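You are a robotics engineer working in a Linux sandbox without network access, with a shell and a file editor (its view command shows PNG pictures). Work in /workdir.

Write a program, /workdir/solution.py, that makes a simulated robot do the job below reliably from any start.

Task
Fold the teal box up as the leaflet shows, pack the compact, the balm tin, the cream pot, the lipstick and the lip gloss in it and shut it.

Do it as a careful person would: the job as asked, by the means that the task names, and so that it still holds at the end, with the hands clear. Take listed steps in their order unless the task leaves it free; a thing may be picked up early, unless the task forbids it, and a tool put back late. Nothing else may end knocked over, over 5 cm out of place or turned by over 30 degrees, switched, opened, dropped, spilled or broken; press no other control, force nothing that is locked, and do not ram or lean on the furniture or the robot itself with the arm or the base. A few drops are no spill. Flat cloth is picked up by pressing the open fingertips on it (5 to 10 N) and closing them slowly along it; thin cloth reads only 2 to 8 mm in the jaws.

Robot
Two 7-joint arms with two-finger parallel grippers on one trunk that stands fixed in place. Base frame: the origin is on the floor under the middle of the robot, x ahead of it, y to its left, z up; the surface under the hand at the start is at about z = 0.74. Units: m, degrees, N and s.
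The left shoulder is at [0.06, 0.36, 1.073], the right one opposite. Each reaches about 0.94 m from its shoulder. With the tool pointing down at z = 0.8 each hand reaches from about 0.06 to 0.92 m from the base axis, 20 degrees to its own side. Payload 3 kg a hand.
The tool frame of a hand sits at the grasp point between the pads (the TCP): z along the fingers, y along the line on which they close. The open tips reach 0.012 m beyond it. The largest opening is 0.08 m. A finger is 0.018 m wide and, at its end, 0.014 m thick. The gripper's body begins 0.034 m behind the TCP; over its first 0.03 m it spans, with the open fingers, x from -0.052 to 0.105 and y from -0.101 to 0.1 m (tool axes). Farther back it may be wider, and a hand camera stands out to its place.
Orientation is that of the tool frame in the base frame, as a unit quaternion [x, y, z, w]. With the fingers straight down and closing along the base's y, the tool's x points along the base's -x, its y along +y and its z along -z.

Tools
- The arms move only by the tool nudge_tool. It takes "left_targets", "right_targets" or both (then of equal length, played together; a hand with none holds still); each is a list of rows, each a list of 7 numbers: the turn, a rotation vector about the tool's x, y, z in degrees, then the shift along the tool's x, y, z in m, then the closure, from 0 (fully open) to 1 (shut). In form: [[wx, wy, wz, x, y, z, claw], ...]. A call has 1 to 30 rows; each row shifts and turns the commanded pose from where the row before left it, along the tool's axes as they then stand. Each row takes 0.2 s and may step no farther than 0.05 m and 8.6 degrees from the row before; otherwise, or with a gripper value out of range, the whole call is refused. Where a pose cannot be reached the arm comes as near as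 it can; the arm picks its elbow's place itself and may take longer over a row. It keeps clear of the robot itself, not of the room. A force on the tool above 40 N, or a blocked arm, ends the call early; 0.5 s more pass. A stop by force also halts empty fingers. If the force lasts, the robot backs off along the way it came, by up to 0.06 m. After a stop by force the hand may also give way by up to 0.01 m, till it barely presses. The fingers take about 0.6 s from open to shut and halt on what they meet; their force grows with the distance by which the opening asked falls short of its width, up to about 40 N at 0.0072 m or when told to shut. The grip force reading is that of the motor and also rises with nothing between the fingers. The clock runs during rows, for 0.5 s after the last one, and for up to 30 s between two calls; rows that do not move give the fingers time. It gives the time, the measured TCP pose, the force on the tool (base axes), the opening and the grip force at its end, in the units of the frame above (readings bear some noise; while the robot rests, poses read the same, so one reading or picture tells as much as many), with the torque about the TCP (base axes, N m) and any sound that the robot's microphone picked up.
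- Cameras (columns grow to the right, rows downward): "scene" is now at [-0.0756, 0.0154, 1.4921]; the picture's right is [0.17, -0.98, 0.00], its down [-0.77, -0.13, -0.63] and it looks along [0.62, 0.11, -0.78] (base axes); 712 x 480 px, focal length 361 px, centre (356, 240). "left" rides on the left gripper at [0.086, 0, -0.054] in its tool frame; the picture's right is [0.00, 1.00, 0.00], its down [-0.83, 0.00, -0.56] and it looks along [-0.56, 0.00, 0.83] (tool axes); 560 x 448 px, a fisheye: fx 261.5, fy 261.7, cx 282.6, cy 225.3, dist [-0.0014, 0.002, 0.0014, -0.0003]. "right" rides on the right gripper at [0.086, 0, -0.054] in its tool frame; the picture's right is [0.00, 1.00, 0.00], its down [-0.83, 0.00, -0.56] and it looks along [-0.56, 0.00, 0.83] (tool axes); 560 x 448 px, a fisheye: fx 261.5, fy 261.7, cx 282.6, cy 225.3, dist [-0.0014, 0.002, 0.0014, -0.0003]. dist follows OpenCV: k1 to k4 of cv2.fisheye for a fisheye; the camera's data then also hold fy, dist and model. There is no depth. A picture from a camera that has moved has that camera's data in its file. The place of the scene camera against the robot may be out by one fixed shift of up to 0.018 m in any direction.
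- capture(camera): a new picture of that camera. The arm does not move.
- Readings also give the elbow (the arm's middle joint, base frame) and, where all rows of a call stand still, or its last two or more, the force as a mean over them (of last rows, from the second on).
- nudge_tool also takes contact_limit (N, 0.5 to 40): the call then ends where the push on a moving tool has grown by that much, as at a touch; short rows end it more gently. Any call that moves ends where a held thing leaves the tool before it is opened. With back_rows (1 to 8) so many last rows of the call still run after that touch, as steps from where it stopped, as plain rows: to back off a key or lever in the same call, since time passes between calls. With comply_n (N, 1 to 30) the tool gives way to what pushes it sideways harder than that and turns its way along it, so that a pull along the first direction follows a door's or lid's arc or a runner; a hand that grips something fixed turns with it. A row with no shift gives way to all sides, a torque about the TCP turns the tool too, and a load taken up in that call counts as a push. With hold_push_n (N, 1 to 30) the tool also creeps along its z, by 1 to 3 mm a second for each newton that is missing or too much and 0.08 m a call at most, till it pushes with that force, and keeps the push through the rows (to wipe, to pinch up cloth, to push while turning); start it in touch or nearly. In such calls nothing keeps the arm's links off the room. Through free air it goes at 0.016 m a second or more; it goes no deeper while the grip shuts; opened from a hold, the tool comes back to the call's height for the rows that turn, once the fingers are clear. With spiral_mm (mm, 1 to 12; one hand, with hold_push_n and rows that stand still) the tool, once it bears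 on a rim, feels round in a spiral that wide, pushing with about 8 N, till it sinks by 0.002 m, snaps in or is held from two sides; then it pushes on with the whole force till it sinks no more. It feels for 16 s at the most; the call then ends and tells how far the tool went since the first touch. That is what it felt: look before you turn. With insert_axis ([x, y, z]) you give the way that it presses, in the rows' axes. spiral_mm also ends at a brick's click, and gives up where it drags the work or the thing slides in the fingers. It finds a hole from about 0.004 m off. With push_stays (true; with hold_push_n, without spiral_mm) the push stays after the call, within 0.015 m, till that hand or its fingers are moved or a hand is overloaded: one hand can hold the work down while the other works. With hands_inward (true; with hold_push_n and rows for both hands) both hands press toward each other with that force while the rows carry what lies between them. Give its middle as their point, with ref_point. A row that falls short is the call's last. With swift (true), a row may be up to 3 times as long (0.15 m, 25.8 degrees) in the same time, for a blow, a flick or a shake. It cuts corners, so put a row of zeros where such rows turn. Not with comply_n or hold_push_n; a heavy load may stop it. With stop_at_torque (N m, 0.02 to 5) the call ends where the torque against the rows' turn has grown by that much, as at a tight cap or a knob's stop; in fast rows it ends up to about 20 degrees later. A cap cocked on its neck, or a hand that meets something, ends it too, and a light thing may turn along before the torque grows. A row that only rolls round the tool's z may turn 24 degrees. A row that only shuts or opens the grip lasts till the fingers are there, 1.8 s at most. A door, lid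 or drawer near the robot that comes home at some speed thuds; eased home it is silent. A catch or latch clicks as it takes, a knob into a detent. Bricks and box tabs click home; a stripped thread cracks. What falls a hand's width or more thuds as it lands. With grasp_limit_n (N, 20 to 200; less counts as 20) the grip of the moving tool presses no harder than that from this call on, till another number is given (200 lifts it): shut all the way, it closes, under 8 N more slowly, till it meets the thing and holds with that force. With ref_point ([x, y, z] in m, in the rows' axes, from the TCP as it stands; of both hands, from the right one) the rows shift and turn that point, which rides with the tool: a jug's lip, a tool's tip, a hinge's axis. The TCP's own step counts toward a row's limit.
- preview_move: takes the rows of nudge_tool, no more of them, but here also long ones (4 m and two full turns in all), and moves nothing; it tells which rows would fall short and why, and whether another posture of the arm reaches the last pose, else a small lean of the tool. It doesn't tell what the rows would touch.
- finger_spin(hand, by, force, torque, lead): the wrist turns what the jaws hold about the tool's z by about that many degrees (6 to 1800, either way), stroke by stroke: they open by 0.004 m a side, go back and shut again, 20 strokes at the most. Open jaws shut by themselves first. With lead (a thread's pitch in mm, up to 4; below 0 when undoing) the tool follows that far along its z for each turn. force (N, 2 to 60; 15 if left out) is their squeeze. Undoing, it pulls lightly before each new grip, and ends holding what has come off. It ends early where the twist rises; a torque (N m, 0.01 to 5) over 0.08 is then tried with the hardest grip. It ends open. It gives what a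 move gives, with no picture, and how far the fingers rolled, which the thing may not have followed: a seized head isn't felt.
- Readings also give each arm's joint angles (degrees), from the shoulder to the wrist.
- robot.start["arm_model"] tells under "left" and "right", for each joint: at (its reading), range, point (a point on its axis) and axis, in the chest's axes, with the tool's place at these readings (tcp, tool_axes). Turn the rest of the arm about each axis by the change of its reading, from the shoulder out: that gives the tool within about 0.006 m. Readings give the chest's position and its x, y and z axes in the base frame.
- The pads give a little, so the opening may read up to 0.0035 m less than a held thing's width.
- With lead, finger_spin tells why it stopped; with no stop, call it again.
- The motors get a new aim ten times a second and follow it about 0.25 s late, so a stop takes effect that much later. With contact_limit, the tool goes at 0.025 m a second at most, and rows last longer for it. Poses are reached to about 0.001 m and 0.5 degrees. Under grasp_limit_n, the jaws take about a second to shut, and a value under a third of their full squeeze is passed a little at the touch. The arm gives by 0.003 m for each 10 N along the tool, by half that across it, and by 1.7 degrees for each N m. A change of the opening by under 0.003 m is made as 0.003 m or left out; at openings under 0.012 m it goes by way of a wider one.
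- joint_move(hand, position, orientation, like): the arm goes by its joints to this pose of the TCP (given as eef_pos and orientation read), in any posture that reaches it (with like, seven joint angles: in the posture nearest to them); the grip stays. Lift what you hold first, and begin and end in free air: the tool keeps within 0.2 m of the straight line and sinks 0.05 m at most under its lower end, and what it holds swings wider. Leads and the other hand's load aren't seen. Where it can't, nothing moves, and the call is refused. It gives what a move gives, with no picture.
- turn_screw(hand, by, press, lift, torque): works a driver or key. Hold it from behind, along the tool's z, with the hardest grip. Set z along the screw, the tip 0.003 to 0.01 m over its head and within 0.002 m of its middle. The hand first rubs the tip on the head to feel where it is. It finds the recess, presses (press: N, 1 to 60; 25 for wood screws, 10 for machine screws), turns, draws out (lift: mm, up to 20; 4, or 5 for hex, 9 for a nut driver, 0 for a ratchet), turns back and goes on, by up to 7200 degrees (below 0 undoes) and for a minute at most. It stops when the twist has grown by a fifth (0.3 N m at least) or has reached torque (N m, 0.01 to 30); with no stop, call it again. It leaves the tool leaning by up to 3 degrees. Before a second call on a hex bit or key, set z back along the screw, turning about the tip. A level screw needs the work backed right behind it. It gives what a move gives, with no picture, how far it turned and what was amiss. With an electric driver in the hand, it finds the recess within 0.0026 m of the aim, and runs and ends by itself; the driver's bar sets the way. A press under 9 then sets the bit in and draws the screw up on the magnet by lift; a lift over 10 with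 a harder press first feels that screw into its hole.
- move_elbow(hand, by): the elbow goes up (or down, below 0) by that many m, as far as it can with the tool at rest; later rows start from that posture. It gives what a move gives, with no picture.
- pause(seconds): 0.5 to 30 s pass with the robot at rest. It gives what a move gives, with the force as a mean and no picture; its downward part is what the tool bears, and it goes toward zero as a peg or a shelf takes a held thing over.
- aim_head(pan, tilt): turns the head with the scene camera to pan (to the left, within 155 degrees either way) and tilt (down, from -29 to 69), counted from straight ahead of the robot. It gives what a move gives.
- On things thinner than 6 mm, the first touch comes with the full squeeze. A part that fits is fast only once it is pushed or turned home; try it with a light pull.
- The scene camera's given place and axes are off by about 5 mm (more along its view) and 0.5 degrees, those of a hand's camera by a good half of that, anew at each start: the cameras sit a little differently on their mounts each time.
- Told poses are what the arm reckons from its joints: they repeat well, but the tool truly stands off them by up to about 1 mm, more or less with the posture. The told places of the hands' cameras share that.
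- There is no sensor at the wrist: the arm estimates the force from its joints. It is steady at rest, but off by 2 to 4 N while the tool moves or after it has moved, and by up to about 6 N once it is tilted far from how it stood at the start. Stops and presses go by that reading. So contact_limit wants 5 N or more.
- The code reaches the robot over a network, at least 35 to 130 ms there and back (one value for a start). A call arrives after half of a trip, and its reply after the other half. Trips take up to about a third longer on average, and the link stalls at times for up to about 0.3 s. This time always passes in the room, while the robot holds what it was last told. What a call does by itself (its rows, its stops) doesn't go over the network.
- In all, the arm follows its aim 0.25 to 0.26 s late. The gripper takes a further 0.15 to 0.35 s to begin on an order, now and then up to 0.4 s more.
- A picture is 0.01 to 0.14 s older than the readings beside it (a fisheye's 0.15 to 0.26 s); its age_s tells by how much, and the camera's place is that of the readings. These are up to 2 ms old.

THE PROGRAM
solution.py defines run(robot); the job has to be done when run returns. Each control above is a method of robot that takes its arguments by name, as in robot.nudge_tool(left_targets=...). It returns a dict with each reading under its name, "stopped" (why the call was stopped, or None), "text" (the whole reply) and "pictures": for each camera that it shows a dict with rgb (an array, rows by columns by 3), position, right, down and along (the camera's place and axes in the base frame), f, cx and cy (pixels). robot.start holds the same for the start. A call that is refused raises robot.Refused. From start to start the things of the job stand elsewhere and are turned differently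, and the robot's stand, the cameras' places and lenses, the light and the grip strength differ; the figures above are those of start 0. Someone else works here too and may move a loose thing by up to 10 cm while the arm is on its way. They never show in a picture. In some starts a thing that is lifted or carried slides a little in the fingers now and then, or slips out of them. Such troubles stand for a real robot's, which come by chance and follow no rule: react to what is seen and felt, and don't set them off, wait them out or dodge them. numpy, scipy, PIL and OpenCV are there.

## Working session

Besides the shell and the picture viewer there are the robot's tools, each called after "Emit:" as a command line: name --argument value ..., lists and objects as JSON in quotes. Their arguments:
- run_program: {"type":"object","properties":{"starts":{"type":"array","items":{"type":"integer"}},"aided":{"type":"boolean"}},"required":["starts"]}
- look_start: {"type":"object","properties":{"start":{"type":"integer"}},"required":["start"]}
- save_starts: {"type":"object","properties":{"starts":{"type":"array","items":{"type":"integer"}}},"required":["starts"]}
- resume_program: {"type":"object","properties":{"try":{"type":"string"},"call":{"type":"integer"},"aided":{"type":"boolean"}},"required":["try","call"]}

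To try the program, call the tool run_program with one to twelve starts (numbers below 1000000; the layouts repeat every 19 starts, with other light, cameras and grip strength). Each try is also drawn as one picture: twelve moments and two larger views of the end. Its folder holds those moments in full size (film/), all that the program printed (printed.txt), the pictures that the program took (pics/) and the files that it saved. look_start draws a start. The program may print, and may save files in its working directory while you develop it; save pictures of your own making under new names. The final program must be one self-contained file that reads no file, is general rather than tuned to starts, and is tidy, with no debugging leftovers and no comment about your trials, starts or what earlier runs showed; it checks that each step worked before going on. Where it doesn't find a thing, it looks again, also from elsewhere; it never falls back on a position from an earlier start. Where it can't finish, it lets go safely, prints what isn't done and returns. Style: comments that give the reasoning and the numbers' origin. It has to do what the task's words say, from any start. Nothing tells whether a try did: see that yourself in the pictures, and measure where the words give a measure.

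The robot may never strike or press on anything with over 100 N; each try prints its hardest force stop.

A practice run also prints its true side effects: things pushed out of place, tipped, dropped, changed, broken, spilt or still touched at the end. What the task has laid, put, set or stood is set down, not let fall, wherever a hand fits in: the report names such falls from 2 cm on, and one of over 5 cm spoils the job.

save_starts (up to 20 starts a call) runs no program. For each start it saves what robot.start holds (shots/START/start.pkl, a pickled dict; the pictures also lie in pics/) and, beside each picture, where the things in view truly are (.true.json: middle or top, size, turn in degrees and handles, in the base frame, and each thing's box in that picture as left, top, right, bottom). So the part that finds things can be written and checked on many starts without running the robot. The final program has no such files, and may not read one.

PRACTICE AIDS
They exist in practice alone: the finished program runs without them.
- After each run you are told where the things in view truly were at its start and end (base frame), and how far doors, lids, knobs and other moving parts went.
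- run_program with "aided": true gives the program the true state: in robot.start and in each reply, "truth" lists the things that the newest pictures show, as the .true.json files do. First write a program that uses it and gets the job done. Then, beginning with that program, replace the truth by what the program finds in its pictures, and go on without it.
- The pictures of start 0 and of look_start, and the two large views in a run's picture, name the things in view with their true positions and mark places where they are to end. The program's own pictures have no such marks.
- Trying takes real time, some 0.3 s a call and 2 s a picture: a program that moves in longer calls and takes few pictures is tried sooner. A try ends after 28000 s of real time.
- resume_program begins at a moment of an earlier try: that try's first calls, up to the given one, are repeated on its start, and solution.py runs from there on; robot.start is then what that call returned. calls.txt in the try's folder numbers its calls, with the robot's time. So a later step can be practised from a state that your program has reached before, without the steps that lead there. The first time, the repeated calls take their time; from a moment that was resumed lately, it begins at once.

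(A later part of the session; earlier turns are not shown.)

```bash
cd /workdir && cat src/a_base.py src/b_blank.py src/c_vision.py
```

```text
"""Fold the teal mailer box, pack the five cosmetics in it and shut it.

Lengths are in mm and angles in degrees. Most moves are given in the box's
frame: its origin is the middle of the base at the level of the board's top,
x points away from the robot and y toward the front wall (the robot's left).
"""
from itertools import product

import cv2
import numpy as np
from scipy.ndimage import map_coordinates
from scipy.optimize import least_squares
from scipy.spatial.transform import Rotation

LEFT, RIGHT = "left", "right"
HANDS = (LEFT, RIGHT)
NEAR, FAR = -1, 1      # signs along x
BACK, FRONT = -1, 1    # signs along y
X, Y, Z = np.eye(3)

# The robot, from its description and from pictures of its hands.
TIP = 12.0             # the fingertips reach this far beyond the TCP
FINGER = 13.3          # thickness of a finger at its end
FINGER_ROOT = 31.0     # its thickness 45 above the tip
FINGER_SIDE = 9.0      # half of a finger's width
FULL_GAP = 80.0
HAND_SPAN = 101.0      # half length of the gripper's body, which begins 46 above the tips


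class Trouble(Exception):
    """A step did not work."""


class Halted(Trouble):
    """A move ended before its last row."""


class Lost(Trouble):
    """The box is not seen where it should be."""


# ------------------------------------------------------------------ geometry

def sind(angle):
    return np.sin(np.radians(angle))


def cosd(angle):
    return np.cos(np.radians(angle))


def vec(*numbers):
    return np.array(numbers, float)


def unit(vectors):
    return vectors / (np.linalg.norm(vectors, axis=-1, keepdims=True) + 1e-9)


def turn(axis, degrees):
    return Rotation.from_rotvec(np.radians(degrees) * np.asarray(axis, float)).as_matrix()


def down(heading, lean_x=0.0, lean_y=0.0):
    """Tool axes with the fingers down, the camera toward `heading` and the wrist leaning to +x, +y."""
    return turn(X, -lean_y) @ turn(Y, lean_x) @ turn(Z, heading) @ np.diag([1.0, -1.0, -1.0])


def rectangle(x0, x1, y0, y1):
    return vec((x0, y0), (x1, y0), (x1, y1), (x0, y1))


def lifted(points, z):
    """Points of a plane, put at height z."""
    points = np.asarray(points, float)
    return np.concatenate([points, np.full(points.shape[:-1] + (1,), float(z))], axis=-1)


def along_outline(corners, spacing):
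    """Points spread along a convex outline, with the outward normal at each."""
    points, normals = [], []
    for start, end in zip(corners, np.roll(corners, -1, axis=0)):
        count = int(np.ceil(np.linalg.norm(end - start) / spacing))
        normal = unit(vec(end[1] - start[1], start[0] - end[0]))
        points += [start + (end - start) * (k + 0.5) / count for k in range(count)]
        normals += [normal * np.sign(normal @ (start - corners.mean(axis=0)))] * count
    return np.array(points), np.array(normals)


class Frame:
    """A level frame, placed in the robot's base frame."""

    def __init__(self, origin, yaw=0.0):
        self.origin, self.yaw, self.axes = np.array(origin, float), float(yaw), turn(Z, yaw)

    def out(self, points):
        return np.asarray(points, float) @ self.axes.T + self.origin

    def into(self, points):
        return (np.asarray(points, float) - self.origin) @ self.axes

    def moved(self, x, y, yaw=0.0, z=0.0):
        return Frame(self.out([x, y, z]), self.yaw + yaw)


# ----------------------------------------------------------------- the blank

# Measured in pictures of the flat blank.
CARD = 1.7
HALF_X, HALF_Y, WALL = 101.0, 74.5, 52.0
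EAR_HINGE = 72.0
FRONT_EDGE = 182.0
LID_HINGE, TUCK_HINGE, LID_HALF = -126.0, -269.0, 97.5
LID, WING, TUCK = 143.0, 44.0, 43.5


def panel_tree():
    """name: (parent, point on the hinge, direction away from it, outline), as the blank lies flat."""
    tree = {
        "base": (None, 0 * X, X, rectangle(-HALF_X, HALF_X, -HALF_Y, HALF_Y)),
        "front": ("base", HALF_Y * Y, Y, rectangle(-HALF_X, HALF_X, HALF_Y, 127)),
        "rim": ("front", 127 * Y, Y, rectangle(-98.5, 98.5, 127, 132)),
        "inner": ("rim", 132 * Y, Y, vec((-98.5, 132), (98.5, 132), (95.5, FRONT_EDGE), (-95.5, FRONT_EDGE))),
        "back": ("base", -HALF_Y * Y, -Y, rectangle(-HALF_X, HALF_X, LID_HINGE, -HALF_Y)),
        "lid": ("back", LID_HINGE * Y, -Y, rectangle(-LID_HALF, LID_HALF, TUCK_HINGE, LID_HINGE)),
        "tuck": ("lid", TUCK_HINGE * Y, -Y, vec((-93, -269), (-81, -312.5), (81, -312.5), (93, -269))),
    }
    for side in (NEAR, FAR):
        tree["side", side] = ("base", side * HALF_X * X, side * X,
                              rectangle(HALF_X, HALF_X + WALL, -EAR_HINGE, EAR_HINGE) * [side, 1])
        tree["wing", side] = ("lid", side * LID_HALF * X, side * X, vec(
            (LID_HALF, -130), (112, -137), (127, -153), (141.8, -180), (141.8, -246), (LID_HALF, -263)) * [side, 1])
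        tree["tab", side] = ("inner", FRONT_EDGE * Y, Y, rectangle(37, 73, FRONT_EDGE - 9, FRONT_EDGE + 2) * [side, 1])
        for end, reach in ((FRONT, 132), (BACK, 128.5)):
            tree["ear", side, end] = (("side", side), end * EAR_HINGE * Y, end * Y, vec(
                (101, EAR_HINGE), (151.5, EAR_HINGE), (151.5, reach - 18), (141.5, reach), (101, reach)) * [side, end])
    return tree


PANELS = panel_tree()


def folded(angles):
    """For each panel, the turn and shift that take it from the flat blank to its place."""
    placed = {None: (np.eye(3), CARD / 2 * Z)}
    for name, (parent, hinge, outward, _) in PANELS.items():
        axes, shift = placed[parent]
        fold = turn(np.cross(outward, Z), angles.get(name, 0.0))
        placed[name] = axes @ fold, shift + axes @ (hinge - fold @ hinge)
    del placed[None]
    return placed


# -------------------------------------------------------------------- seeing

def hand_balls(tip, axes, gap):
    """Middles and radii of balls that cover the fingers (the first six), the gripper's body and the wrist."""
    balls = [((0, side * (gap / 2 + out), -back), radius) for side in (-1, 1)
             for out, back, radius in ((7, 7, 14), (12, 22, 16), (22, 38, 19))]
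    balls += [((0, y, -back), 27) for y in range(-80, 81, 20) for back in (68, 100)]
    balls += [((0, 0, -back), 52) for back in range(150, 300, 35)]
    balls += [((-38, 0, -76), 24), ((92, 0, -78), 26)]
    middles, radii = map(np.array, zip(*balls))
    return tip + middles @ axes.T, radii


def sample(image, pixels):
    return map_coordinates(image, [pixels[..., 1], pixels[..., 0]], order=1)


class View:
    """A picture with its camera. `mount` corrects the camera's told place (mm) and axes (degrees)."""

    def __init__(self, picture, mount, balls):
        self.picture, self.mount = picture, mount
        self.place = 1000 * np.array(picture["position"])
        self.axes = np.array([picture[key] for key in ("right", "down", "along")]).T
        self.fisheye = picture.get("model") == "fisheye"
        self.rgb = cv2.GaussianBlur(np.float32(picture["rgb"]), (0, 0), 0.7)
        self.clear = self.unhidden(balls)
        red, green = self.rgb[..., 0], self.rgb[..., 1]
        self.cyan = green - red
        # The ratio is near 0.4 on the card, lit or shaded, and near 0 on the board and the table.
        self.teal = np.where(self.cyan > 0.17 * (green + red + 10), self.clear, -self.clear)

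    def project(self, points, mount=None):
        mount, lens = self.mount if mount is None else mount, self.picture
        tilt = Rotation.from_rotvec(np.radians(mount[3:])).as_matrix()
        local = ((points - self.place) @ self.axes - mount[:3]) @ tilt
        across, ahead = local[..., :2], local[..., 2:]
        if self.fisheye:
            angle = np.arctan2(np.linalg.norm(across, axis=-1, keepdims=True), ahead)
            across = unit(across) * angle * np.polyval([*lens["dist"][::-1], 1], np.minimum(angle, 1.6) ** 2)
        else:
            across = across / np.maximum(ahead, 1)
        return across * [lens["f"], lens.get("fy", lens["f"])] + [lens["cx"], lens["cy"]]

    def unhidden(self, balls):
        """1 where the picture shows the room, 0 behind a hand and at the fisheye's dark rim."""
        lens = self.picture
        rows, columns = np.indices(self.rgb.shape[:2])
        rim = 1.08 * lens["f"] if self.fisheye else np.inf
        clear = np.float32(np.hypot(columns - lens["cx"], rows - lens["cy"]) < rim)
        ring = np.array([[cosd(a), sind(a)] for a in range(0, 360, 30)])
        for middle, radius in balls:
            sight = middle - self.place
            if sight @ self.axes[:, 2] > radius:
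                first = unit(np.cross(sight, self.axes[:, 0]))
                disc = middle + 1.08 * radius * ring @ [first, unit(np.cross(sight, first))]
                cv2.fillPoly(clear, [np.int32(self.project(disc))], 0)
        return clear

    def silhouette(self, frame, angles):
        """1 where the card would show if the box stood at `frame` with these fold angles."""
        mask = np.zeros(self.clear.shape, np.float32)
        for name, (axes, shift) in folded(angles).items():
            corners = lifted(PANELS[name][3], 0)
            border = np.linspace(corners, np.roll(corners, -1, axis=0), 12, axis=1).reshape(-1, 3)
            cv2.fillPoly(mask, [np.int32(self.project(frame.out(border @ axes.T + shift)).round())], 1)
        return mask

    def outline(self, frame, angles, spacing=6.0):
        """Points of the card's edges that show against the room: in the box, in the picture, and the way out."""
        points, tangents = [], []
        for name, (axes, shift) in folded(angles).items():
            flat, normals = along_outline(PANELS[name][3], spacing)
            # The cut edges are brown, so the teal ends with the face that is turned to the camera.
            face = np.sign((frame.into(self.place) - shift) @ axes[:, 2])
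            points.append(lifted(flat, face * CARD / 2) @ axes.T + shift)
            tangents.append(np.cross(lifted(normals, 0), Z) @ axes.T)
        points, tangents = np.concatenate(points), np.concatenate(tangents)
        pixels = self.project(frame.out(points))
        normals = unit(self.project(frame.out(points + tangents)) - pixels) @ [[0, 1], [-1, 0]]
        mask = self.silhouette(frame, angles)
        sides = sum(sample(mask, pixels - k * normals) - sample(mask, pixels + k * normals) for k in (3, 6))
        normals *= np.sign(sides)[:, None]
        seen = sample(self.clear, pixels + 6 * normals) * sample(self.clear, pixels - 6 * normals) > 0.99
        keep = seen & (np.abs(sides) > 1.9)
        return points[keep], pixels[keep], normals[keep]

    def match(self, frame, angles, span):
        """Pair outline points with the nearest teal edge within `span` pixels; also count those sought."""
        points, pixels, normals = self.outline(frame, angles)
        steps = np.arange(-span - 3, span + 4)
        teal = sample(self.teal, pixels[:, None] + steps[:, None] * normals[:, None])
        falls = (teal[:, :-5] > 0.5) & (teal[:, 2:-3] > 0) & (teal[:, 3:-2] <= 0) & (teal[:, 5:] < -0.5)
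        offsets = steps[2:-3] + 0.5
        pixels = pixels + offsets[np.argmin(np.abs(offsets) + 1000 * ~falls, axis=1), None] * normals
        # The area under the blurred colour step gives the edge to a fraction of a pixel.
        cyan = sample(self.cyan, pixels[:, None] + np.arange(-4, 5)[:, None] * normals[:, None])
        share = (cyan - cyan[:, -1:]) / np.maximum(cyan[:, :1] - cyan[:, -1:], 1)
        pixels += (np.clip(share[:, 1:-1], -0.2, 1.2).sum(axis=1) - 3.5)[:, None] * normals
        found = falls.any(axis=1)
        return points[found], pixels[found], normals[found], len(points)


def fit_box(views, frame, angles, spans=(16, 8, 4), calibrate=False):
    """Fit the box's place to the views, and with `calibrate` their camera's mount too.

    Returns the frame and, for the worst view, the share of the outline that lies on a teal edge.
    """
    def misfit(guess):
        place, mount = frame.moved(*guess[:3]), guess[3:] if calibrate else None
        # Raised edges count for less: their fold angles are only known to a few degrees.
        errors = [np.sum((view.project(place.out(points), mount) - pixels) * normals, axis=1) / (1 + points[:, 2] / 12)
                  for view, (points, pixels, normals, _) in zip(views, pairs)]
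        return np.concatenate([*errors, 0.1 * guess])  # what the edges leave open stays as it was

    for span in spans:
        pairs = [view.match(frame, angles, span) for view in views]
        start = np.r_[0.0, 0.0, 0.0, views[0].mount if calibrate else []]
        best = least_squares(misfit, start, loss="cauchy", f_scale=span / 5).x
        frame = frame.moved(*best[:3])
        for view in views if calibrate else ():
            view.mount = best[3:]
    pairs = [view.match(frame, angles, 3) for view in views]
    return frame, min(len(points) / max(sought, 25) for points, _, _, sought in pairs)


def search_box(view, frame, angles, extent, swing):
    """Find the box up to `extent` mm and `swing` degrees from `frame`: teal inside its outline, none outside."""
    grid = lifted(list(product(np.arange(-260, 261, 13.0), np.arange(-400, 300, 13.0))), 0)
    inner = np.concatenate([lifted(0.3 * PANELS[name][3].mean(axis=0) + 0.7 * along_outline(PANELS[name][3], 50)[0], 0)
                            @ axes.T + shift for name, (axes, shift) in folded(angles).items()])
    # Seen from the camera, the box covers this patch of the board; the ring round it must be bare.
    cover = sample(view.silhouette(frame, angles), view.project(frame.out(grid))).reshape(41, -1)
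    outer = grid[(cv2.dilate(cover, np.ones((5, 5))) > cv2.dilate(cover, np.ones((3, 3)))).ravel()]
    for step, turn_step in ((20, 6), (5, 2)):
        shifts = lifted(list(product(np.arange(-extent, extent + 1, step), repeat=2)), 0)
        tries = []
        for yaw in frame.yaw + np.arange(-swing, swing + 1, turn_step):
            inside, outside = (sample(view.teal, view.project(Frame(frame.origin, yaw).out(points) + shifts[:, None]))
                               for points in (inner, outer))
            scores = inside.mean(axis=1) - outside.mean(axis=1)
            tries.append((scores.max(), Frame(frame.origin + shifts[scores.argmax()], yaw)))
        frame, extent, swing = max(tries, key=lambda entry: entry[0])[1], step, turn_step
    return fit_box([view], frame, angles, (24, 12, 6, 4))


def best_folds(view, frame, angles, choices):
    """Of the choices, each some fold angles, the one whose silhouette agrees best with the picture."""
    return max(choices, key=lambda folds: np.sum(view.silhouette(frame, {**angles, **folds}) * view.teal))
```

```bash
cd /workdir && cat src/e_arms.py src/f_bench.py
```

```text
# -------------------------------------------------------------------- moving

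class Way:
    """A waypoint of the fingertips, reached in rows of `step` mm; what is None stays as it was."""

    def __init__(self, at=None, axes=None, gap=None, step=45.0):
        self.at, self.axes, self.gap, self.step = at, axes, gap, step


class Arms:
    """Turns waypoints in the box's frame into the robot's relative rows."""

    # The wrists turn about 165 degrees either way from these headings.
    MIDDLE_HEADING = {LEFT: 120, RIGHT: 240}

    def __init__(self, robot):
        self.robot, self.now = robot, dict(robot.start)
        self.box = Frame([0, 0, 0])
        self.clicks = 0
        self.gaps = {hand: FULL_GAP for hand in HANDS}
        self.aims = {hand: self.measured(hand) for hand in HANDS}
        self.mounts = {camera: np.zeros(6) for camera in (*HANDS, "scene")}
        self.shoulders = {hand: 1000 * (self.now["arm_model"][hand]["point"][1] @ np.array(self.now["chest axes"])
                                        + self.now["chest position"]) for hand in HANDS}

    def measured(self, hand):
        axes = Rotation.from_quat(self.now[hand + "_orientation"]).as_matrix()
        return 1000 * np.array(self.now[hand + "_eef_pos"]) + TIP * axes[:, 2], axes

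    def tip(self, hand):
        return self.box.into(self.measured(hand)[0])

    def aim(self, hand):
        return self.box.into(self.aims[hand][0])

    def gap(self, hand):
        return 1000 * self.now[hand + "_opening"]

    def radius(self, hand, points):
        """Level distance from the shoulder, for points in the base frame."""
        return np.linalg.norm((points - self.shoulders[hand])[..., :2], axis=-1)

    def call(self, name, **arguments):
        try:
            reply = getattr(self.robot, name)(**arguments)
        except self.robot.Refused as refusal:
            raise Trouble(f"{name} was refused: {refusal}") from refusal
        self.now.update(reply)
        self.clicks += sum(line.count("click") for line in reply["text"].splitlines() if line.startswith("heard"))
        return reply

    def wait(self, seconds):
        self.call("pause", seconds=seconds)

    def snap(self, camera):
        """A view with both hands masked out. Pictures lag by up to 0.26 s, hence the rest before."""
        self.wait(0.5)
        picture = self.call("capture", camera=camera)["pictures"][camera]
        balls = [ball for hand in HANDS for ball in zip(*hand_balls(*self.measured(hand), self.gap(hand)))]
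        return View(picture, self.mounts[camera], balls)

    def rows(self, hand, ways):
        """Rows with the aim and gap after each. They are rounded as the robot does, so the aim doesn't drift."""
        (tip, axes), gap, rows = self.aims[hand], self.gaps[hand], []
        for way in ways:
            first_tip, first_axes = tip, axes
            shift = np.zeros(3) if way.at is None else self.box.out(way.at) - tip
            goal = axes if way.axes is None else self.box.axes @ way.axes
            swing = Rotation.from_matrix(axes.T @ goal).as_rotvec()
            gap = gap if way.gap is None else way.gap
            count = int(max(1, np.ceil(np.linalg.norm(shift) / way.step - 0.05),
                            np.ceil(np.degrees(np.linalg.norm(swing)) / 8.4)))
            for part in np.arange(1, count + 1) / count:
                next_axes = first_axes @ Rotation.from_rotvec(swing * part).as_matrix()
                tcp = tip - TIP * axes[:, 2]
                row_turn = np.degrees(Rotation.from_matrix(axes.T @ next_axes).as_rotvec()).round(2)
                row_shift = (axes.T @ (first_tip + shift * part - TIP * next_axes[:, 2] - tcp)).round(1)
                tcp = tcp + axes @ row_shift
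                axes = axes @ Rotation.from_rotvec(np.radians(row_turn)).as_matrix()
                tip = tcp + TIP * axes[:, 2]
                rows.append((np.r_[row_turn, row_shift / 1000, 1 - gap / FULL_GAP].tolist(), (tip, axes), gap))
        return rows

    def play(self, ways, **options):
        """Move one hand or both; `ways` holds each hand's waypoints."""
        rows = {hand: self.rows(hand, ways[hand]) for hand in ways}
        count = max(map(len, rows.values()))
        for steps in rows.values():
            last, aim, gap = steps[-1]
            steps += [([0.0] * 6 + last[6:], aim, gap)] * (count - len(steps))
        for first in range(0, count, 30):
            part = {hand: steps[first:first + 30] for hand, steps in rows.items()}
            targets = {hand + "_targets": [step[0] for step in steps] for hand, steps in part.items()}
            reply = self.call("nudge_tool", **targets, **options)
            for hand, steps in part.items():
                _, self.aims[hand], self.gaps[hand] = steps[-1]
            if reply["stopped"] or "commanded pose is now" in reply["text"] or "out of reach" in reply["text"]:
                self.aims = {hand: self.measured(hand) for hand in HANDS}  # the robot does the same
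                raise Halted(reply["stopped"] or "a pose was out of reach")

    def move(self, hand, *ways, **options):
        self.play({hand: ways}, **options)

    def travel(self, hand, at, axes, gap=None):
        """Up, across and down, with the tips at 90 or more: above the walls and the goods."""
        start, at = self.aim(hand), np.asarray(at, float)
        ways = [Way(lifted(start[:2], 90))] if start[2] < 89 else []
        goal = lifted(at[:2], max(at[2], 90))
        least = self.MIDDLE_HEADING[hand] - 180
        headings = [(np.degrees(np.arctan2(tool[1, 0], tool[0, 0])) - least) % 360 + least
                    for tool in (self.box.axes.T @ self.aims[hand][1], axes)]
        if abs(headings[1] - headings[0]) > 150:  # the shortest way round might pass the wrist's stop
            ways.append(Way((lifted(start[:2], max(start[2], 90)) + goal) / 2, down(np.mean(headings)), gap))
        self.move(hand, *ways, Way(goal, axes, gap), Way(at))

    def settle(self, hand):
        """Give the arm its plain posture again, with the tool where it is, in free air.

        Close to the shoulder, joints 1 and 3 lie in line and drift against each other,
        which would swing the elbow toward the other arm when the hand next reaches out.
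        """
        (tip, axes), joints = self.aims[hand], np.array(self.now[hand + "_joint angles"])
        drift = joints[2] - 8  # 8 degrees leave the elbow a little outward
        self.call("joint_move", hand=hand, position=((tip - TIP * axes[:, 2]) / 1000).tolist(),
                  orientation=Rotation.from_matrix(axes).as_quat().tolist(),
                  like=(joints + [drift, 0, -drift, 0, -joints[4], 0, 0]).tolist())

    def feel(self, hand, *ways):
        """Move until something is touched; tell whether it was. The force reading strays by up to 4 N."""
        try:
            self.move(hand, *ways, contact_limit=7)
        except Halted as halt:
            if "left the tool" in str(halt) or "reach" in str(halt):
                raise
            return True
        return False

    def bear(self, hand, give, lowest):
        """Sink slowly till the arm gives by `give` mm (about 3 N each); False if it meets nothing."""
        while True:
            missing = give - (self.tip(hand)[2] - self.aim(hand)[2])
            if missing < 0.7 or self.aim(hand)[2] <= lowest:
                return missing < 0.7
            self.move(hand, Way(self.aim(hand) - missing * Z, step=1.3))

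    def squeeze(self, hand, *ways):
        """Close on card that yields, which the robot may take for a lost hold: go on then."""
        for _ in range(3):
            try:
                return self.move(hand, *ways)
            except Halted as halt:
                if "left the tool" not in str(halt):
                    raise


# ------------------------------------------------ knowing where everything is

# With the fingers down, the elbow is fully bent near 285 from the shoulder and straight near 796.
# Each degree of lean toward the shoulder adds 3.
LEAST_RADIUS, MOST_RADIUS = 298.0, 785.0
PARKING = {LEFT: ((-40, 250, 200), down(150)), RIGHT: ((50, -330, 190), down(270))}


class Bench(Arms):
    """Keeps track of the box, the board and the goods, holds the box down and drags it about."""

    def __init__(self, robot):
        super().__init__(robot)
        self.angles = {}       # the folds as they stand
        self.board = None
        self.home = None       # where the blank lay
        self.goods = new_goods()

    def within_reach(self, hand, at):
        """The nearest point to `at` that the hand reaches with its fingers down."""
        offset = (self.box.out(at) - self.shoulders[hand]) * [1, 1, 0]
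        radius = np.clip(np.linalg.norm(offset), LEAST_RADIUS + 10, MOST_RADIUS)
        return self.box.into(self.box.out(at) + radius * unit(offset) - offset)

    def overreach(self, points, radii=0.0):
        """How far points in the base frame reach into the room that the leaflet may take.

        Its foot may stand as close as 18 behind the board, and it leans back by 30 degrees.
        """
        _, nearness, z = self.board.place.into(points).T
        return np.max(radii - nearness - (z + BOARD_HEIGHT) * np.tan(np.radians(30))) - self.board.width / 2 - 18

    def before_leaflet(self, at, axes):
        """The point `at`, drawn toward the robot till a hand there can't touch the leaflet."""
        if self.board is None:
            return at
        excess = self.overreach(*hand_balls(self.box.out(at), self.box.axes @ axes, FULL_GAP))
        return at + max(excess, 0) * self.board.place.axes[:, 1] @ self.box.axes

    def park(self, hand):
        at, axes = PARKING[hand]
        self.travel(hand, self.within_reach(hand, at), axes)
        self.settle(hand)

    def let_go(self):
        """Open the jaws on what they hold, draw both hands back along their fingers and park them."""
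        ways = {}
        for hand, apart in ((LEFT, Y), (RIGHT, -Y)):
            if 0.4 < self.gap(hand) < 15 or self.gaps[hand] < self.gap(hand) - 0.5:
                self.squeeze(hand, Way(gap=min(self.gap(hand) + 20, FULL_GAP)))
            start, back = self.aim(hand), -self.aims[hand][1][:, 2] @ self.box.axes
            free = start + max(75 - start[2], 12) / max(back[2], 0.5) * back
            ways[hand] = [Way(start + 12 * back, step=4), Way(free, step=20), Way(free + 40 * apart + 20 * Z, step=20)]
        self.play(ways)
        for hand in HANDS:
            self.park(hand)

    def view_from(self, hand, at, heading):
        axes = down(heading)
        self.travel(hand, self.within_reach(hand, self.before_leaflet(at, axes)), axes, FULL_GAP)
        return self.snap(hand)

    def scan_for_box(self):
        """Find the box roughly with the scene camera, turning the head if need be."""
        for pan in (None, -10, -35, 20):
            if pan is not None:
                self.call("aim_head", pan=pan, tilt=52)
            frame, share = search_box(self.snap("scene"), self.box, self.angles, 300, 42)
            if share > 0.55:
                self.box = frame
                return
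        raise Trouble("the teal box was not found")

    def refit(self, view):
        """Take the box's place from a view; True if it is about where it was thought to be."""
        before = self.box
        frame, share = fit_box([view], before, self.angles)
        if share < 0.8:
            wider, wider_share = search_box(view, before, self.angles, 120, 30)
            if wider_share > share + 0.1:
                frame, share = wider, wider_share
        if share < 0.5:
            raise Lost("the box does not look as it should")
        self.box = frame
        return np.linalg.norm(frame.origin - before.origin) < 8 and abs(frame.yaw - before.yaw) < 3

    def hover(self, hand, at, axes, gap=None):
        """Bring a hand over the box and look from there, again if the box has been moved meanwhile."""
        for _ in range(4):
            self.travel(hand, at, axes, gap)
            view = self.snap(hand)
            if self.refit(view):
                return view
        raise Trouble("the box does not keep still")

    def measure(self, view, name, choices):
        """Take the angle of one fold from a view."""
        self.angles.update(best_folds(view, self.box, self.angles, [{name: angle} for angle in choices]))
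        return self.angles[name]

    def feel_level(self):
        """The board's height, from a touch on the middle of the blank."""
        at = self.within_reach(LEFT, [-20, 30, 45])
        self.travel(LEFT, at, down(150), 0)
        if not (self.feel(LEFT, Way(at - 90 * Z, step=2)) and self.bear(LEFT, 3, -45)):
            raise Trouble("the blank was not felt")
        self.box = self.box.moved(0, 0, z=self.tip(LEFT)[2] - CARD)

    def calibrate(self, hand, stations):
        """Find the camera's true mount from views of the flat blank that differ in place, height and heading."""
        views = [self.view_from(hand, at, heading) for at, heading in stations]
        rough, _ = search_box(views[-1], self.box, {}, 120, 30)
        frame, share = fit_box(views, rough, {}, (40, 20, 10, 5, 4), calibrate=True)
        if share < 0.75:
            raise Trouble("the views of the blank do not agree")
        self.box, self.mounts[hand] = frame, views[0].mount
        return views

    def survey_views(self):
        """Views of the board to the left of the box and of the table behind it."""
        stations = self.board.place.out([(240, 80, 210), (400, 70, 210), (400, -110, 210), (240, -110, 210)])
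        return [self.view_from(LEFT, at, 180) for at in self.box.into(stations)]

    def others(self, thing):
        return [other for other in self.goods if other is not thing and other.place is not None]

    def spot_thing(self, thing, views, area, extent):
        """Update one thing's place from the views; False if it isn't there.

        Clutter scores up to about 1.0, and up to 0.7 for the tin, which has no colour to go by.
        """
        score, place = find_thing(views, thing, self.board, area, extent, self.others(thing))
        if score > (0.72 if thing.colour == "plain" else 1.05):
            thing.place = place
            return True
        return False

    def spot_goods(self, views):
        """The pot and the lipstick come first, since parts of them look like the other three."""
        for thing in self.goods:
            thing.place = None
        for thing in sorted(self.goods, key=lambda thing: thing.colour not in ("gold", "red")):
            self.spot_thing(thing, views, self.board.place.moved(260, -50), (240, 240))

    def survey(self):
        """Find the blank, the board and the goods, and calibrate both hand cameras on the blank."""
        # The search begins in the middle of what both arms reach, at the told height of the table.
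        self.box = Frame([540, -100, 740 + BOARD_HEIGHT])
        self.scan_for_box()
        self.park(RIGHT)
        self.feel_level()
        views = self.calibrate(LEFT, [((-30, 130, 70), 120), ((0, 30, 170), 90),
                                      ((0, 150, 150), 240), ((0, 10, 170), 180)])
        self.board = find_board(views, self.box)
        views += self.survey_views()
        self.board = find_board(views, self.box)
        self.spot_goods(views[-4:])
        self.park(LEFT)
        self.calibrate(RIGHT, [((30, -240, 70), 270), ((0, -40, 170), 340),
                               ((0, -220, 150), 180), ((0, -40, 170), 200)])
        self.home = self.box

    def pin(self, hand, x, y, axes, gap=0):
        """Hold the card down with about 20 N, enough against the push that lifts an edge."""
        self.hover(hand, [x, y, 120], axes, gap)
        self.move(hand, Way([x, y, 22]), Way([x, y, 8], step=6), Way([x, y, -1], step=1.5))
        if not self.bear(hand, 7, -12):
            raise Trouble("the card was not felt under the holding hand")

    def pin_front_wall(self):
        """The left hand holds the tray by its front wall, leaning out of the way of the lid."""
        self.hover(LEFT, [-20, 90, 140], down(90), 0)
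        self.move(LEFT, Way([-20, 80, 90], down(90, 0, 40)), Way([-20, 70, 65]), Way([-20, 70, 56], step=1.5))
        if not self.bear(LEFT, 3, 50):
            raise Trouble("the front wall was not felt under the holding hand")

    def unpin(self, hand):
        self.move(hand, Way(self.aim(hand) + 15 * Z, step=5))
        self.park(hand)

    def grip_card(self, hand, *ways):
        """Follow the ways with the jaws astride a panel and close on it."""
        self.move(hand, *ways, Way(gap=0))
        self.check_card(hand)

    def check_card(self, hand):
        if not 0.4 < self.gap(hand) < 5:
            raise Trouble("the card is not between the jaws")

    def shortfall(self, frame, needs):
        """By how many mm in all the box, standing at `frame`, misses what the next step needs."""
        misses = [self.overreach(frame.out(np.concatenate([needs["body"], needs["swept"]]))),
                  self.board.distance_from(frame.out(lifted(PANELS["base"][3], 0))).max() - 8,
                  self.board.distance_from(frame.out(needs["footing"])).max(),
                  self.radius(LEFT, frame.out(needs["left"])).max() - MOST_RADIUS,
                  self.radius(RIGHT, frame.out(needs["right"])).max() - MOST_RADIUS,
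                  LEAST_RADIUS - self.radius(RIGHT, frame.out(needs["right"])).min()]
        swept = frame.out(needs["swept"])
        misses += [0.5 * (12 - thing.distance_from(swept).min())
                   for thing in self.goods if thing.place is not None and not thing.packed]
        return np.maximum(misses, 0).sum()

    def arrange(self, left, right, body, footing=((0, 0, 0),), homeward=False):
        """If need be, drag the box by its near side to where the next step can be done.

        `left` and `right` are points that the hands must reach, `body` points of a
        gripper that must stay off the leaflet, `footing` points where a finger needs bare board.
        """
        card = [lifted(along_outline(PANELS[name][3], 25)[0], 0) @ axes.T + shift
                for name, (axes, shift) in folded(self.angles).items()]
        needs = dict(left=left, right=right, body=body, footing=footing, swept=np.concatenate([*card, footing]))
        square = self.board.place.moved(0, 0, -90)
        wanted = (self.home if homeward else self.box).origin

        def cost(frame):
            return (self.shortfall(frame, needs) + 0.03 * np.linalg.norm(frame.origin - wanted)
                    + 0.3 * abs(frame.yaw - square.yaw))

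        goal = min((square.moved(x, y) for x, y in product(range(-80, 81, 5), range(-130, 151, 10))), key=cost)
        if cost(self.box) < cost(goal) + 1:
            return
        self.park(RIGHT)
        hold, axes = vec(-HALF_X, 0, 18), down(90)
        self.hover(LEFT, hold + 92 * Z, axes, 36)
        self.grip_card(LEFT, Way(hold + 60 * Z), Way(hold, step=25))
        end = self.box.into(goal.out(hold)) + 0.5 * Z
        # The goods lie toward +y: move away from them first, or toward them last.
        corner = vec(hold[0], end[1], end[2]) if end[1] < 0 else vec(end[0], hold[1], end[2])
        self.move(LEFT, Way(corner, step=8), Way(end, turn(Z, goal.yaw - self.box.yaw) @ axes, step=6), Way(gap=36))
        for thing in self.goods:
            if thing.packed:
                thing.place = goal.moved(*self.box.into(thing.place.origin)[:2], thing.place.yaw - self.box.yaw)
        self.box = goal
        self.move(LEFT, Way(hold + 92 * Z))
```

```bash
cd /workdir && cat src/g_fold.py
```

```text
# ------------------------------------------------------------------- folding

# A crease keeps half of the angle it was bent to, and 0.6 of it when held this long.
SETTING_TIME = 12.0
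ROLLING_GAP = 34.0     # the jaws then stand astride the front wall with its inner half 45 degrees down


def lid_point(back, slope, x, out, above):
    """A point `out` from the lid's hinge and `above` its inner face; both angles count from lying flat."""
    return vec(x, -HALF_Y - (WALL - 0.5) * cosd(back) - out * cosd(slope) + above * sind(slope),
               CARD / 2 + (WALL - 0.5) * sind(back) + out * sind(slope) + above * cosd(slope))


class Folder(Bench):
    """The leaflet's folding steps."""

    def lift_edge(self, hand, name, along, length, heading, bite=3.0, sag=0.0):
        """Swing a flat panel up to 70 degrees, so that it springs back to about 35 and a finger fits under it.

        Card this thin can't be pinched off the board. The back of a finger is pressed `bite` mm
        against its edge and carries it up by friction. `sag` allows for creases within the panel.
        """
        _, hinge, outward, _ = PANELS[name]
        # Leaning in puts the finger on its corner; lying flat, its end would chatter on the board.
        axes = down(heading, *(-6 * outward[:2]))

        def finger(out, z):
            return hinge + along + (out + FINGER) * outward + z * Z

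        def on_edge(angle):
            radius = length - sag * angle / 70
            return Way(finger(radius * cosd(angle) - bite - min(angle / 20, 1), radius * sind(angle) + floor))

        def is_up(view):
            return self.measure(view, name, range(0, 106, 3)) > 20 - 2 * sag

        above = finger(length + 6, 70)
        cramped = self.radius(hand, self.box.out(above)) < LEAST_RADIUS + 40
        self.travel(hand, above, turn(Y, 6 * cramped) @ axes, 0)
        for attempt in range(5):
            view = self.snap(hand)
            if attempt > 0 and is_up(view):  # before the fit, which would take a raised edge for a shifted one
                return
            if not self.refit(view):
                raise Trouble("the box has shifted under the holding hand")
            if is_up(view):
                return
            if attempt == 4:
                raise Trouble(f"the panel {name} did not come up")
            self.move(hand, Way(finger(length + 6, 32), axes))
            if self.feel(hand, Way(finger(length + 6, 5), step=4)):
                raise Trouble(f"something lies beside the panel {name}")
            self.move(hand, Way(finger(length + 4, -1.5), step=1.3))
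            # The tip must brush the board, or be as low where the card hangs over its edge.
            floor = self.tip(hand)[2] - 0.5 if self.bear(hand, 2.3, -4) else -0.5 - attempt
            self.move(hand, Way(finger(length + 4, floor)), Way(on_edge(0).at, step=1.4))
            self.move(hand, *map(on_edge, (2, 4, 7, 10, 14, 18, 22, 26, 30, 36, 43, 50, 57, 64, 70)), Way(), Way(),
                      Way(finger(length + 8, length * sind(70)), step=15))
            bite += 0.7

    def crease(self, hand, name, along, length, angle, axes, hold=SETTING_TIME, half=FINGER):
        """Push a lifted panel over to `angle` with the shut fingers, `half` thick, and let it spring back."""
        _, hinge, outward, _ = PANELS[name]

        def finger(out, z):
            return hinge + along + (out + half) * outward + z * Z

        def pushing(angle):
            if angle < 90:  # the panel's edge rides on the finger's back; later the tip bears on its face
                return Way(finger(length * cosd(angle) - np.interp(angle, [60, 90], [2, -CARD / 2]),
                                  length * sind(angle) - 9))
            return Way(finger((length - 10) * cosd(angle) + CARD / 2 * sind(angle),
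                              (length - 10) * sind(angle) + CARD / 2 * (1 - cosd(angle))))

        start = np.clip(self.angles[name] - 15, 20, 68)
        self.move(hand, Way(axes=axes), Way(pushing(start).at + 13 * outward, step=12),
                  *map(pushing, np.linspace(start, angle, 20)))
        self.wait(hold)
        self.angles[name] = angle * (0.6 if hold == SETTING_TIME else 0.5)
        self.move(hand, *map(pushing, np.linspace(angle, 68, 8)[1:]))
        self.park(hand)

    def check_crease(self, holder, name):
        """The holding hand lets go and looks: from over the blank the panel's top edge shows against the board."""
        rest = self.angles[name]
        self.move(holder, Way(self.aim(holder) + 15 * Z, step=5), Way(lifted(self.aim(holder)[:2], 120)))
        view = self.snap(holder)
        self.refit(view)
        if self.measure(view, name, np.arange(20, rest + 8, 2)) < rest - 12:
            raise Trouble(f"the crease of the panel {name} did not set")
        self.angles[name] = min(self.angles[name], rest - 1)
        self.park(holder)

    def crease_side(self, hand, side, axes):
        self.crease(hand, ("side", side), -50 * side * Y, WALL, 150, axes)
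        # Bent that far, a side presses its ears on the flat walls, which splays them a little.
        self.angles.update({("ear", side, end): -11 for end in (BACK, FRONT)})

    def fold_near_side(self):
        self.pin(RIGHT, 65, -50, down(270, 0, -20))
        self.lift_edge(LEFT, ("side", NEAR), 50 * Y, WALL, 90)
        self.crease_side(LEFT, NEAR, down(90, 3, 12))
        self.check_crease(RIGHT, ("side", NEAR))

    def fold_far_side(self):
        finger = HALF_X + WALL + 6 + FINGER
        self.arrange(left=[(-30, 112, 0)], right=[(finger, -50, 0)], body=[(finger + HAND_SPAN, -50, 46)])
        self.pin(LEFT, -30, 112, down(180, 3), FULL_GAP)
        self.lift_edge(RIGHT, ("side", FAR), -50 * Y, WALL, 270)
        self.crease_side(RIGHT, FAR, down(270, -3, -12))
        self.check_crease(LEFT, ("side", FAR))

    def fold_ear(self, hand, side, end):
        """Grip an ear and turn it about its upright crease; a mere push would tip the side over."""
        def holding(angle, z=35, step=25):
            at = vec(side * (HALF_X - 34 * sind(angle)), end * (EAR_HINGE + 34 * cosd(angle)), z)
            return Way(at, down(180 + side * end * (angle - 90)), step=step)

        name = ("ear", side, end)
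        start = max(self.angles[name], 0)
        if start > 75:
            return
        above = holding(start, 85)
        self.travel(hand, above.at, above.axes, 36)
        self.grip_card(hand, holding(start))
        for angle in (90, 142):
            self.move(hand, *map(holding, np.linspace(start, angle, 12)[1:]))
            self.angles[name], start = angle / 2, angle
        self.wait(SETTING_TIME)
        self.check_card(hand)
        self.angles[name] = 85
        self.squeeze(hand, *map(holding, np.linspace(142, 84, 9)[1:]), Way(gap=20), holding(84, 90))

    def fold_ears(self, end):
        """Each hand folds the ears at its own end while the other holds the far end of the blank."""
        out = EAR_HINGE + 34
        self.arrange(left=[(HALF_X, out, 0), (75, 45, 0)], right=[(-HALF_X, -out, 0), (-80, -45, 0)],
                     body=[(HALF_X + HAND_SPAN, 0, 81)])
        worker, holder = (RIGHT, LEFT) if end == BACK else (LEFT, RIGHT)
        if end == BACK:
            self.pin(holder, 0, 165, down(90, 0, 10))
        else:
            self.pin(holder, 0, -200, down(270, 0, -10))
        for side in (FAR, NEAR):
            self.fold_ear(worker, side, end)
        self.park(worker)
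        self.unpin(holder)

    def roll_front_wall(self, x):
        """The leading finger pushes the wall up against the ears, rides over its top and takes the inner half down."""
        def leading_finger(out, z, step=6):
            return Way([x, HALF_Y + 0.5 + out + FINGER + ROLLING_GAP / 2, z], step=step)

        self.lift_edge(LEFT, "front", x * X, FRONT_EDGE - HALF_Y, 180, bite=2.5, sag=4)
        self.travel(LEFT, leading_finger(118, 100).at, down(180), ROLLING_GAP)
        # The finger keeps about 12 from the panel's edge, which turns about the base and then about the rim.
        arc = ((97, 37), (86, 53), (72, 68), (58, 78), (42, 86), (25, 90), (5, 91), (-12, 89), (-27, 82),
               (-36, 70), (-39, 62), (-41, 55), (-42, 48, 3), (-44, 40, 3))
        self.move(LEFT, leading_finger(110, 30, 15), *(leading_finger(*point) for point in arc))

    def regain_front_wall(self, x):
        """Catch a wall that has sprung half open: the hand leans, so that only its outer finger meets it."""
        self.travel(LEFT, [x, HALF_Y + 115, 100], down(180, 0, 30), 46)
        self.move(LEFT, Way([x, HALF_Y + 115, 47.5], step=15), Way([x, HALF_Y - 18, 47.5], step=6),
                  *(Way([x, HALF_Y + 2 - 23 * cosd(lean), 36 + 23 * sind(lean)], down(180, 0, lean))
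                    for lean in range(27, -1, -3)))

    def lock_front_wall(self, x):
        """With the jaws astride the doubled wall, click its two tabs into the base."""
        for gap in (ROLLING_GAP, 26, 18):  # the outer finger stays at the wall's face
            self.squeeze(LEFT, Way([x, HALF_Y + 2.5 - gap / 2, 12], gap=gap, step=2.5), Way(), Way())
        # The tabs drop into their slots when the wall is pinched to its thickness and the palm,
        # 46 above the tips, presses on its rim. Tabs that stick on the base need a harder pinch.
        for gap in (6.5, 5, 3.5, 2, 0):
            self.squeeze(LEFT, Way([x, 70, 12], gap=13, step=2), Way(), Way())
            self.squeeze(LEFT, Way([x, 73, 12], gap=gap, step=2), Way(), Way())
            for z in (10, 8, 6, 4, 2):
                self.squeeze(LEFT, Way([x, 73, z], step=1), Way())
                if self.clicks >= 2:
                    return self.squeeze(LEFT, Way([x, 73, z + 2]), Way(gap=30), Way([x, 72, 70]))
        raise Trouble("the front wall's tabs did not click home")

    def size_up_front_wall(self):
        """A wall that gets away pushes the box off: find that by its flat lid, then see the folds from the side."""
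        self.refit(self.snap(RIGHT))
        view = self.view_from(LEFT, [-HALF_X - 30, 110, 120], 180)
        choices = [dict(front=front, rim=rim, inner=inner)
                   for front, rim, inner in product(range(0, 91, 5), range(0, 91, 10), (0, 45, 90))]
        self.angles.update(best_folds(view, self.box, self.angles, choices))

    def fold_front_wall(self):
        """The right hand holds the far side while the left rolls the front wall over the ears and locks it."""
        x = -24  # off the middle, to keep the hands apart
        if "front" in self.angles:
            self.size_up_front_wall()
        self.spot_goods(self.survey_views())  # they may have been moved into the fingers' way
        self.arrange(left=[(x, 50, 0)], right=[(HALF_X, -40, 0)], body=[(HALF_X + HAND_SPAN, -60, 63)],
                     footing=[(x + dx, FRONT_EDGE + dy, 0) for dx, dy in product((-12, 12), (15, 45))])
        self.park(LEFT)
        self.hover(RIGHT, [HALF_X, -40, 110], down(270, 0, -22), 36)
        self.grip_card(RIGHT, Way([HALF_X, -40, 80]), Way([HALF_X, -40, 28], step=25))
        if self.angles.get("rim", 0) + self.angles.get("inner", 0) > 30:
            self.regain_front_wall(x)
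        else:
            self.roll_front_wall(x)
        self.lock_front_wall(x)
        self.angles.update(front=90, rim=90, inner=90)
        self.let_go()

    def pin_lid(self):
        """Leaning by 24 degrees keeps the left hand clear of the right and adds 60 to its reach."""
        self.pin(LEFT, -30, -140, down(90, 0, 24))

    def fold_wing(self, side):
        """The wings are set at about 100 degrees, so that they go inside the sides by themselves."""
        finger = (side * (LID_HALF + WING + 6 + FINGER), -228, 0)
        self.arrange(left=[(-30, -85, 0)], right=[finger], body=[(max(finger[0], -30) + HAND_SPAN, -228, 46)],
                     footing=[(side * (LID_HALF + WING + 12), -228, 0), (20, TUCK_HINGE - TUCK - 25, 0)])
        self.pin_lid()
        self.lift_edge(RIGHT, ("wing", side), -228 * Y, WING, 270)
        self.crease(RIGHT, ("wing", side), -225 * Y, WING, 168, down(270, -3 * side, -12))
        self.check_crease(LEFT, ("wing", side))

    def fold_tuck(self):
        """The tuck is only half set: its spring against the front wall is all that keeps the lid shut."""
        finger = (20, TUCK_HINGE - TUCK - 25, 0)
        self.arrange(left=[(-30, -85, 0)], right=[(0, -320, 0)], body=[(HAND_SPAN, -300, 54)], footing=[finger])
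        self.pin_lid()
        self.lift_edge(RIGHT, "tuck", 20 * X, TUCK, 180, bite=3.7)
        self.crease(RIGHT, "tuck", 0 * X, TUCK, 105, down(270, 0, -6), hold=0.5, half=FINGER_SIDE)
        self.check_crease(LEFT, "tuck")

    def bring_home(self):
        """Take the box back to about where the blank lay, with room for the fingers between it and the goods."""
        self.arrange(left=[(55, -38, 0)], right=[(10, -300, 0), (10, -150, 0)], body=[(92 + HAND_SPAN, -206, 55)],
                     footing=list(product(range(-90, 91, 20), (HALF_Y + 15, HALF_Y + 33), [0])), homeward=True)

    def raise_back_wall(self):
        """Stand the back wall up by the far wing. The lid's weight takes it back to about 33 degrees."""
        def holding(back, slope):
            axes = turn(X, -slope) @ turn(Y, -11) @ down(270, 0, -35)  # the wing leans in by 11
            return Way(lid_point(back, slope, 92, 80, 27), axes, step=12)

        self.bring_home()
        self.pin_front_wall()
        path = [(back, np.interp(back, [0, 30, 88], [0, 30, 70]))
                for back in np.linspace(self.angles.get("back", 0), 88, 10)]
        first, last = holding(*path[0]), holding(40, 38)
        self.travel(RIGHT, first.at - 80 * first.axes[:, 2], first.axes, 36)
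        self.grip_card(RIGHT, first)
        self.move(RIGHT, *(holding(*point) for point in path[1:]))
        self.angles["back"] = 33
        self.wait(8)
        self.move(RIGHT, holding(76, 62), holding(64, 54), holding(52, 46), last, Way(gap=36),
                  Way(last.at - 70 * last.axes[:, 2]))
        self.park(RIGHT)
        self.unpin(LEFT)
        if self.measure(self.snap(RIGHT), "back", range(0, 61, 2)) < 15:
            raise Trouble("the back wall fell flat again")
        self.measure(self.view_from(LEFT, [-20, 60, 160], 110), "back", range(20, 61))
```

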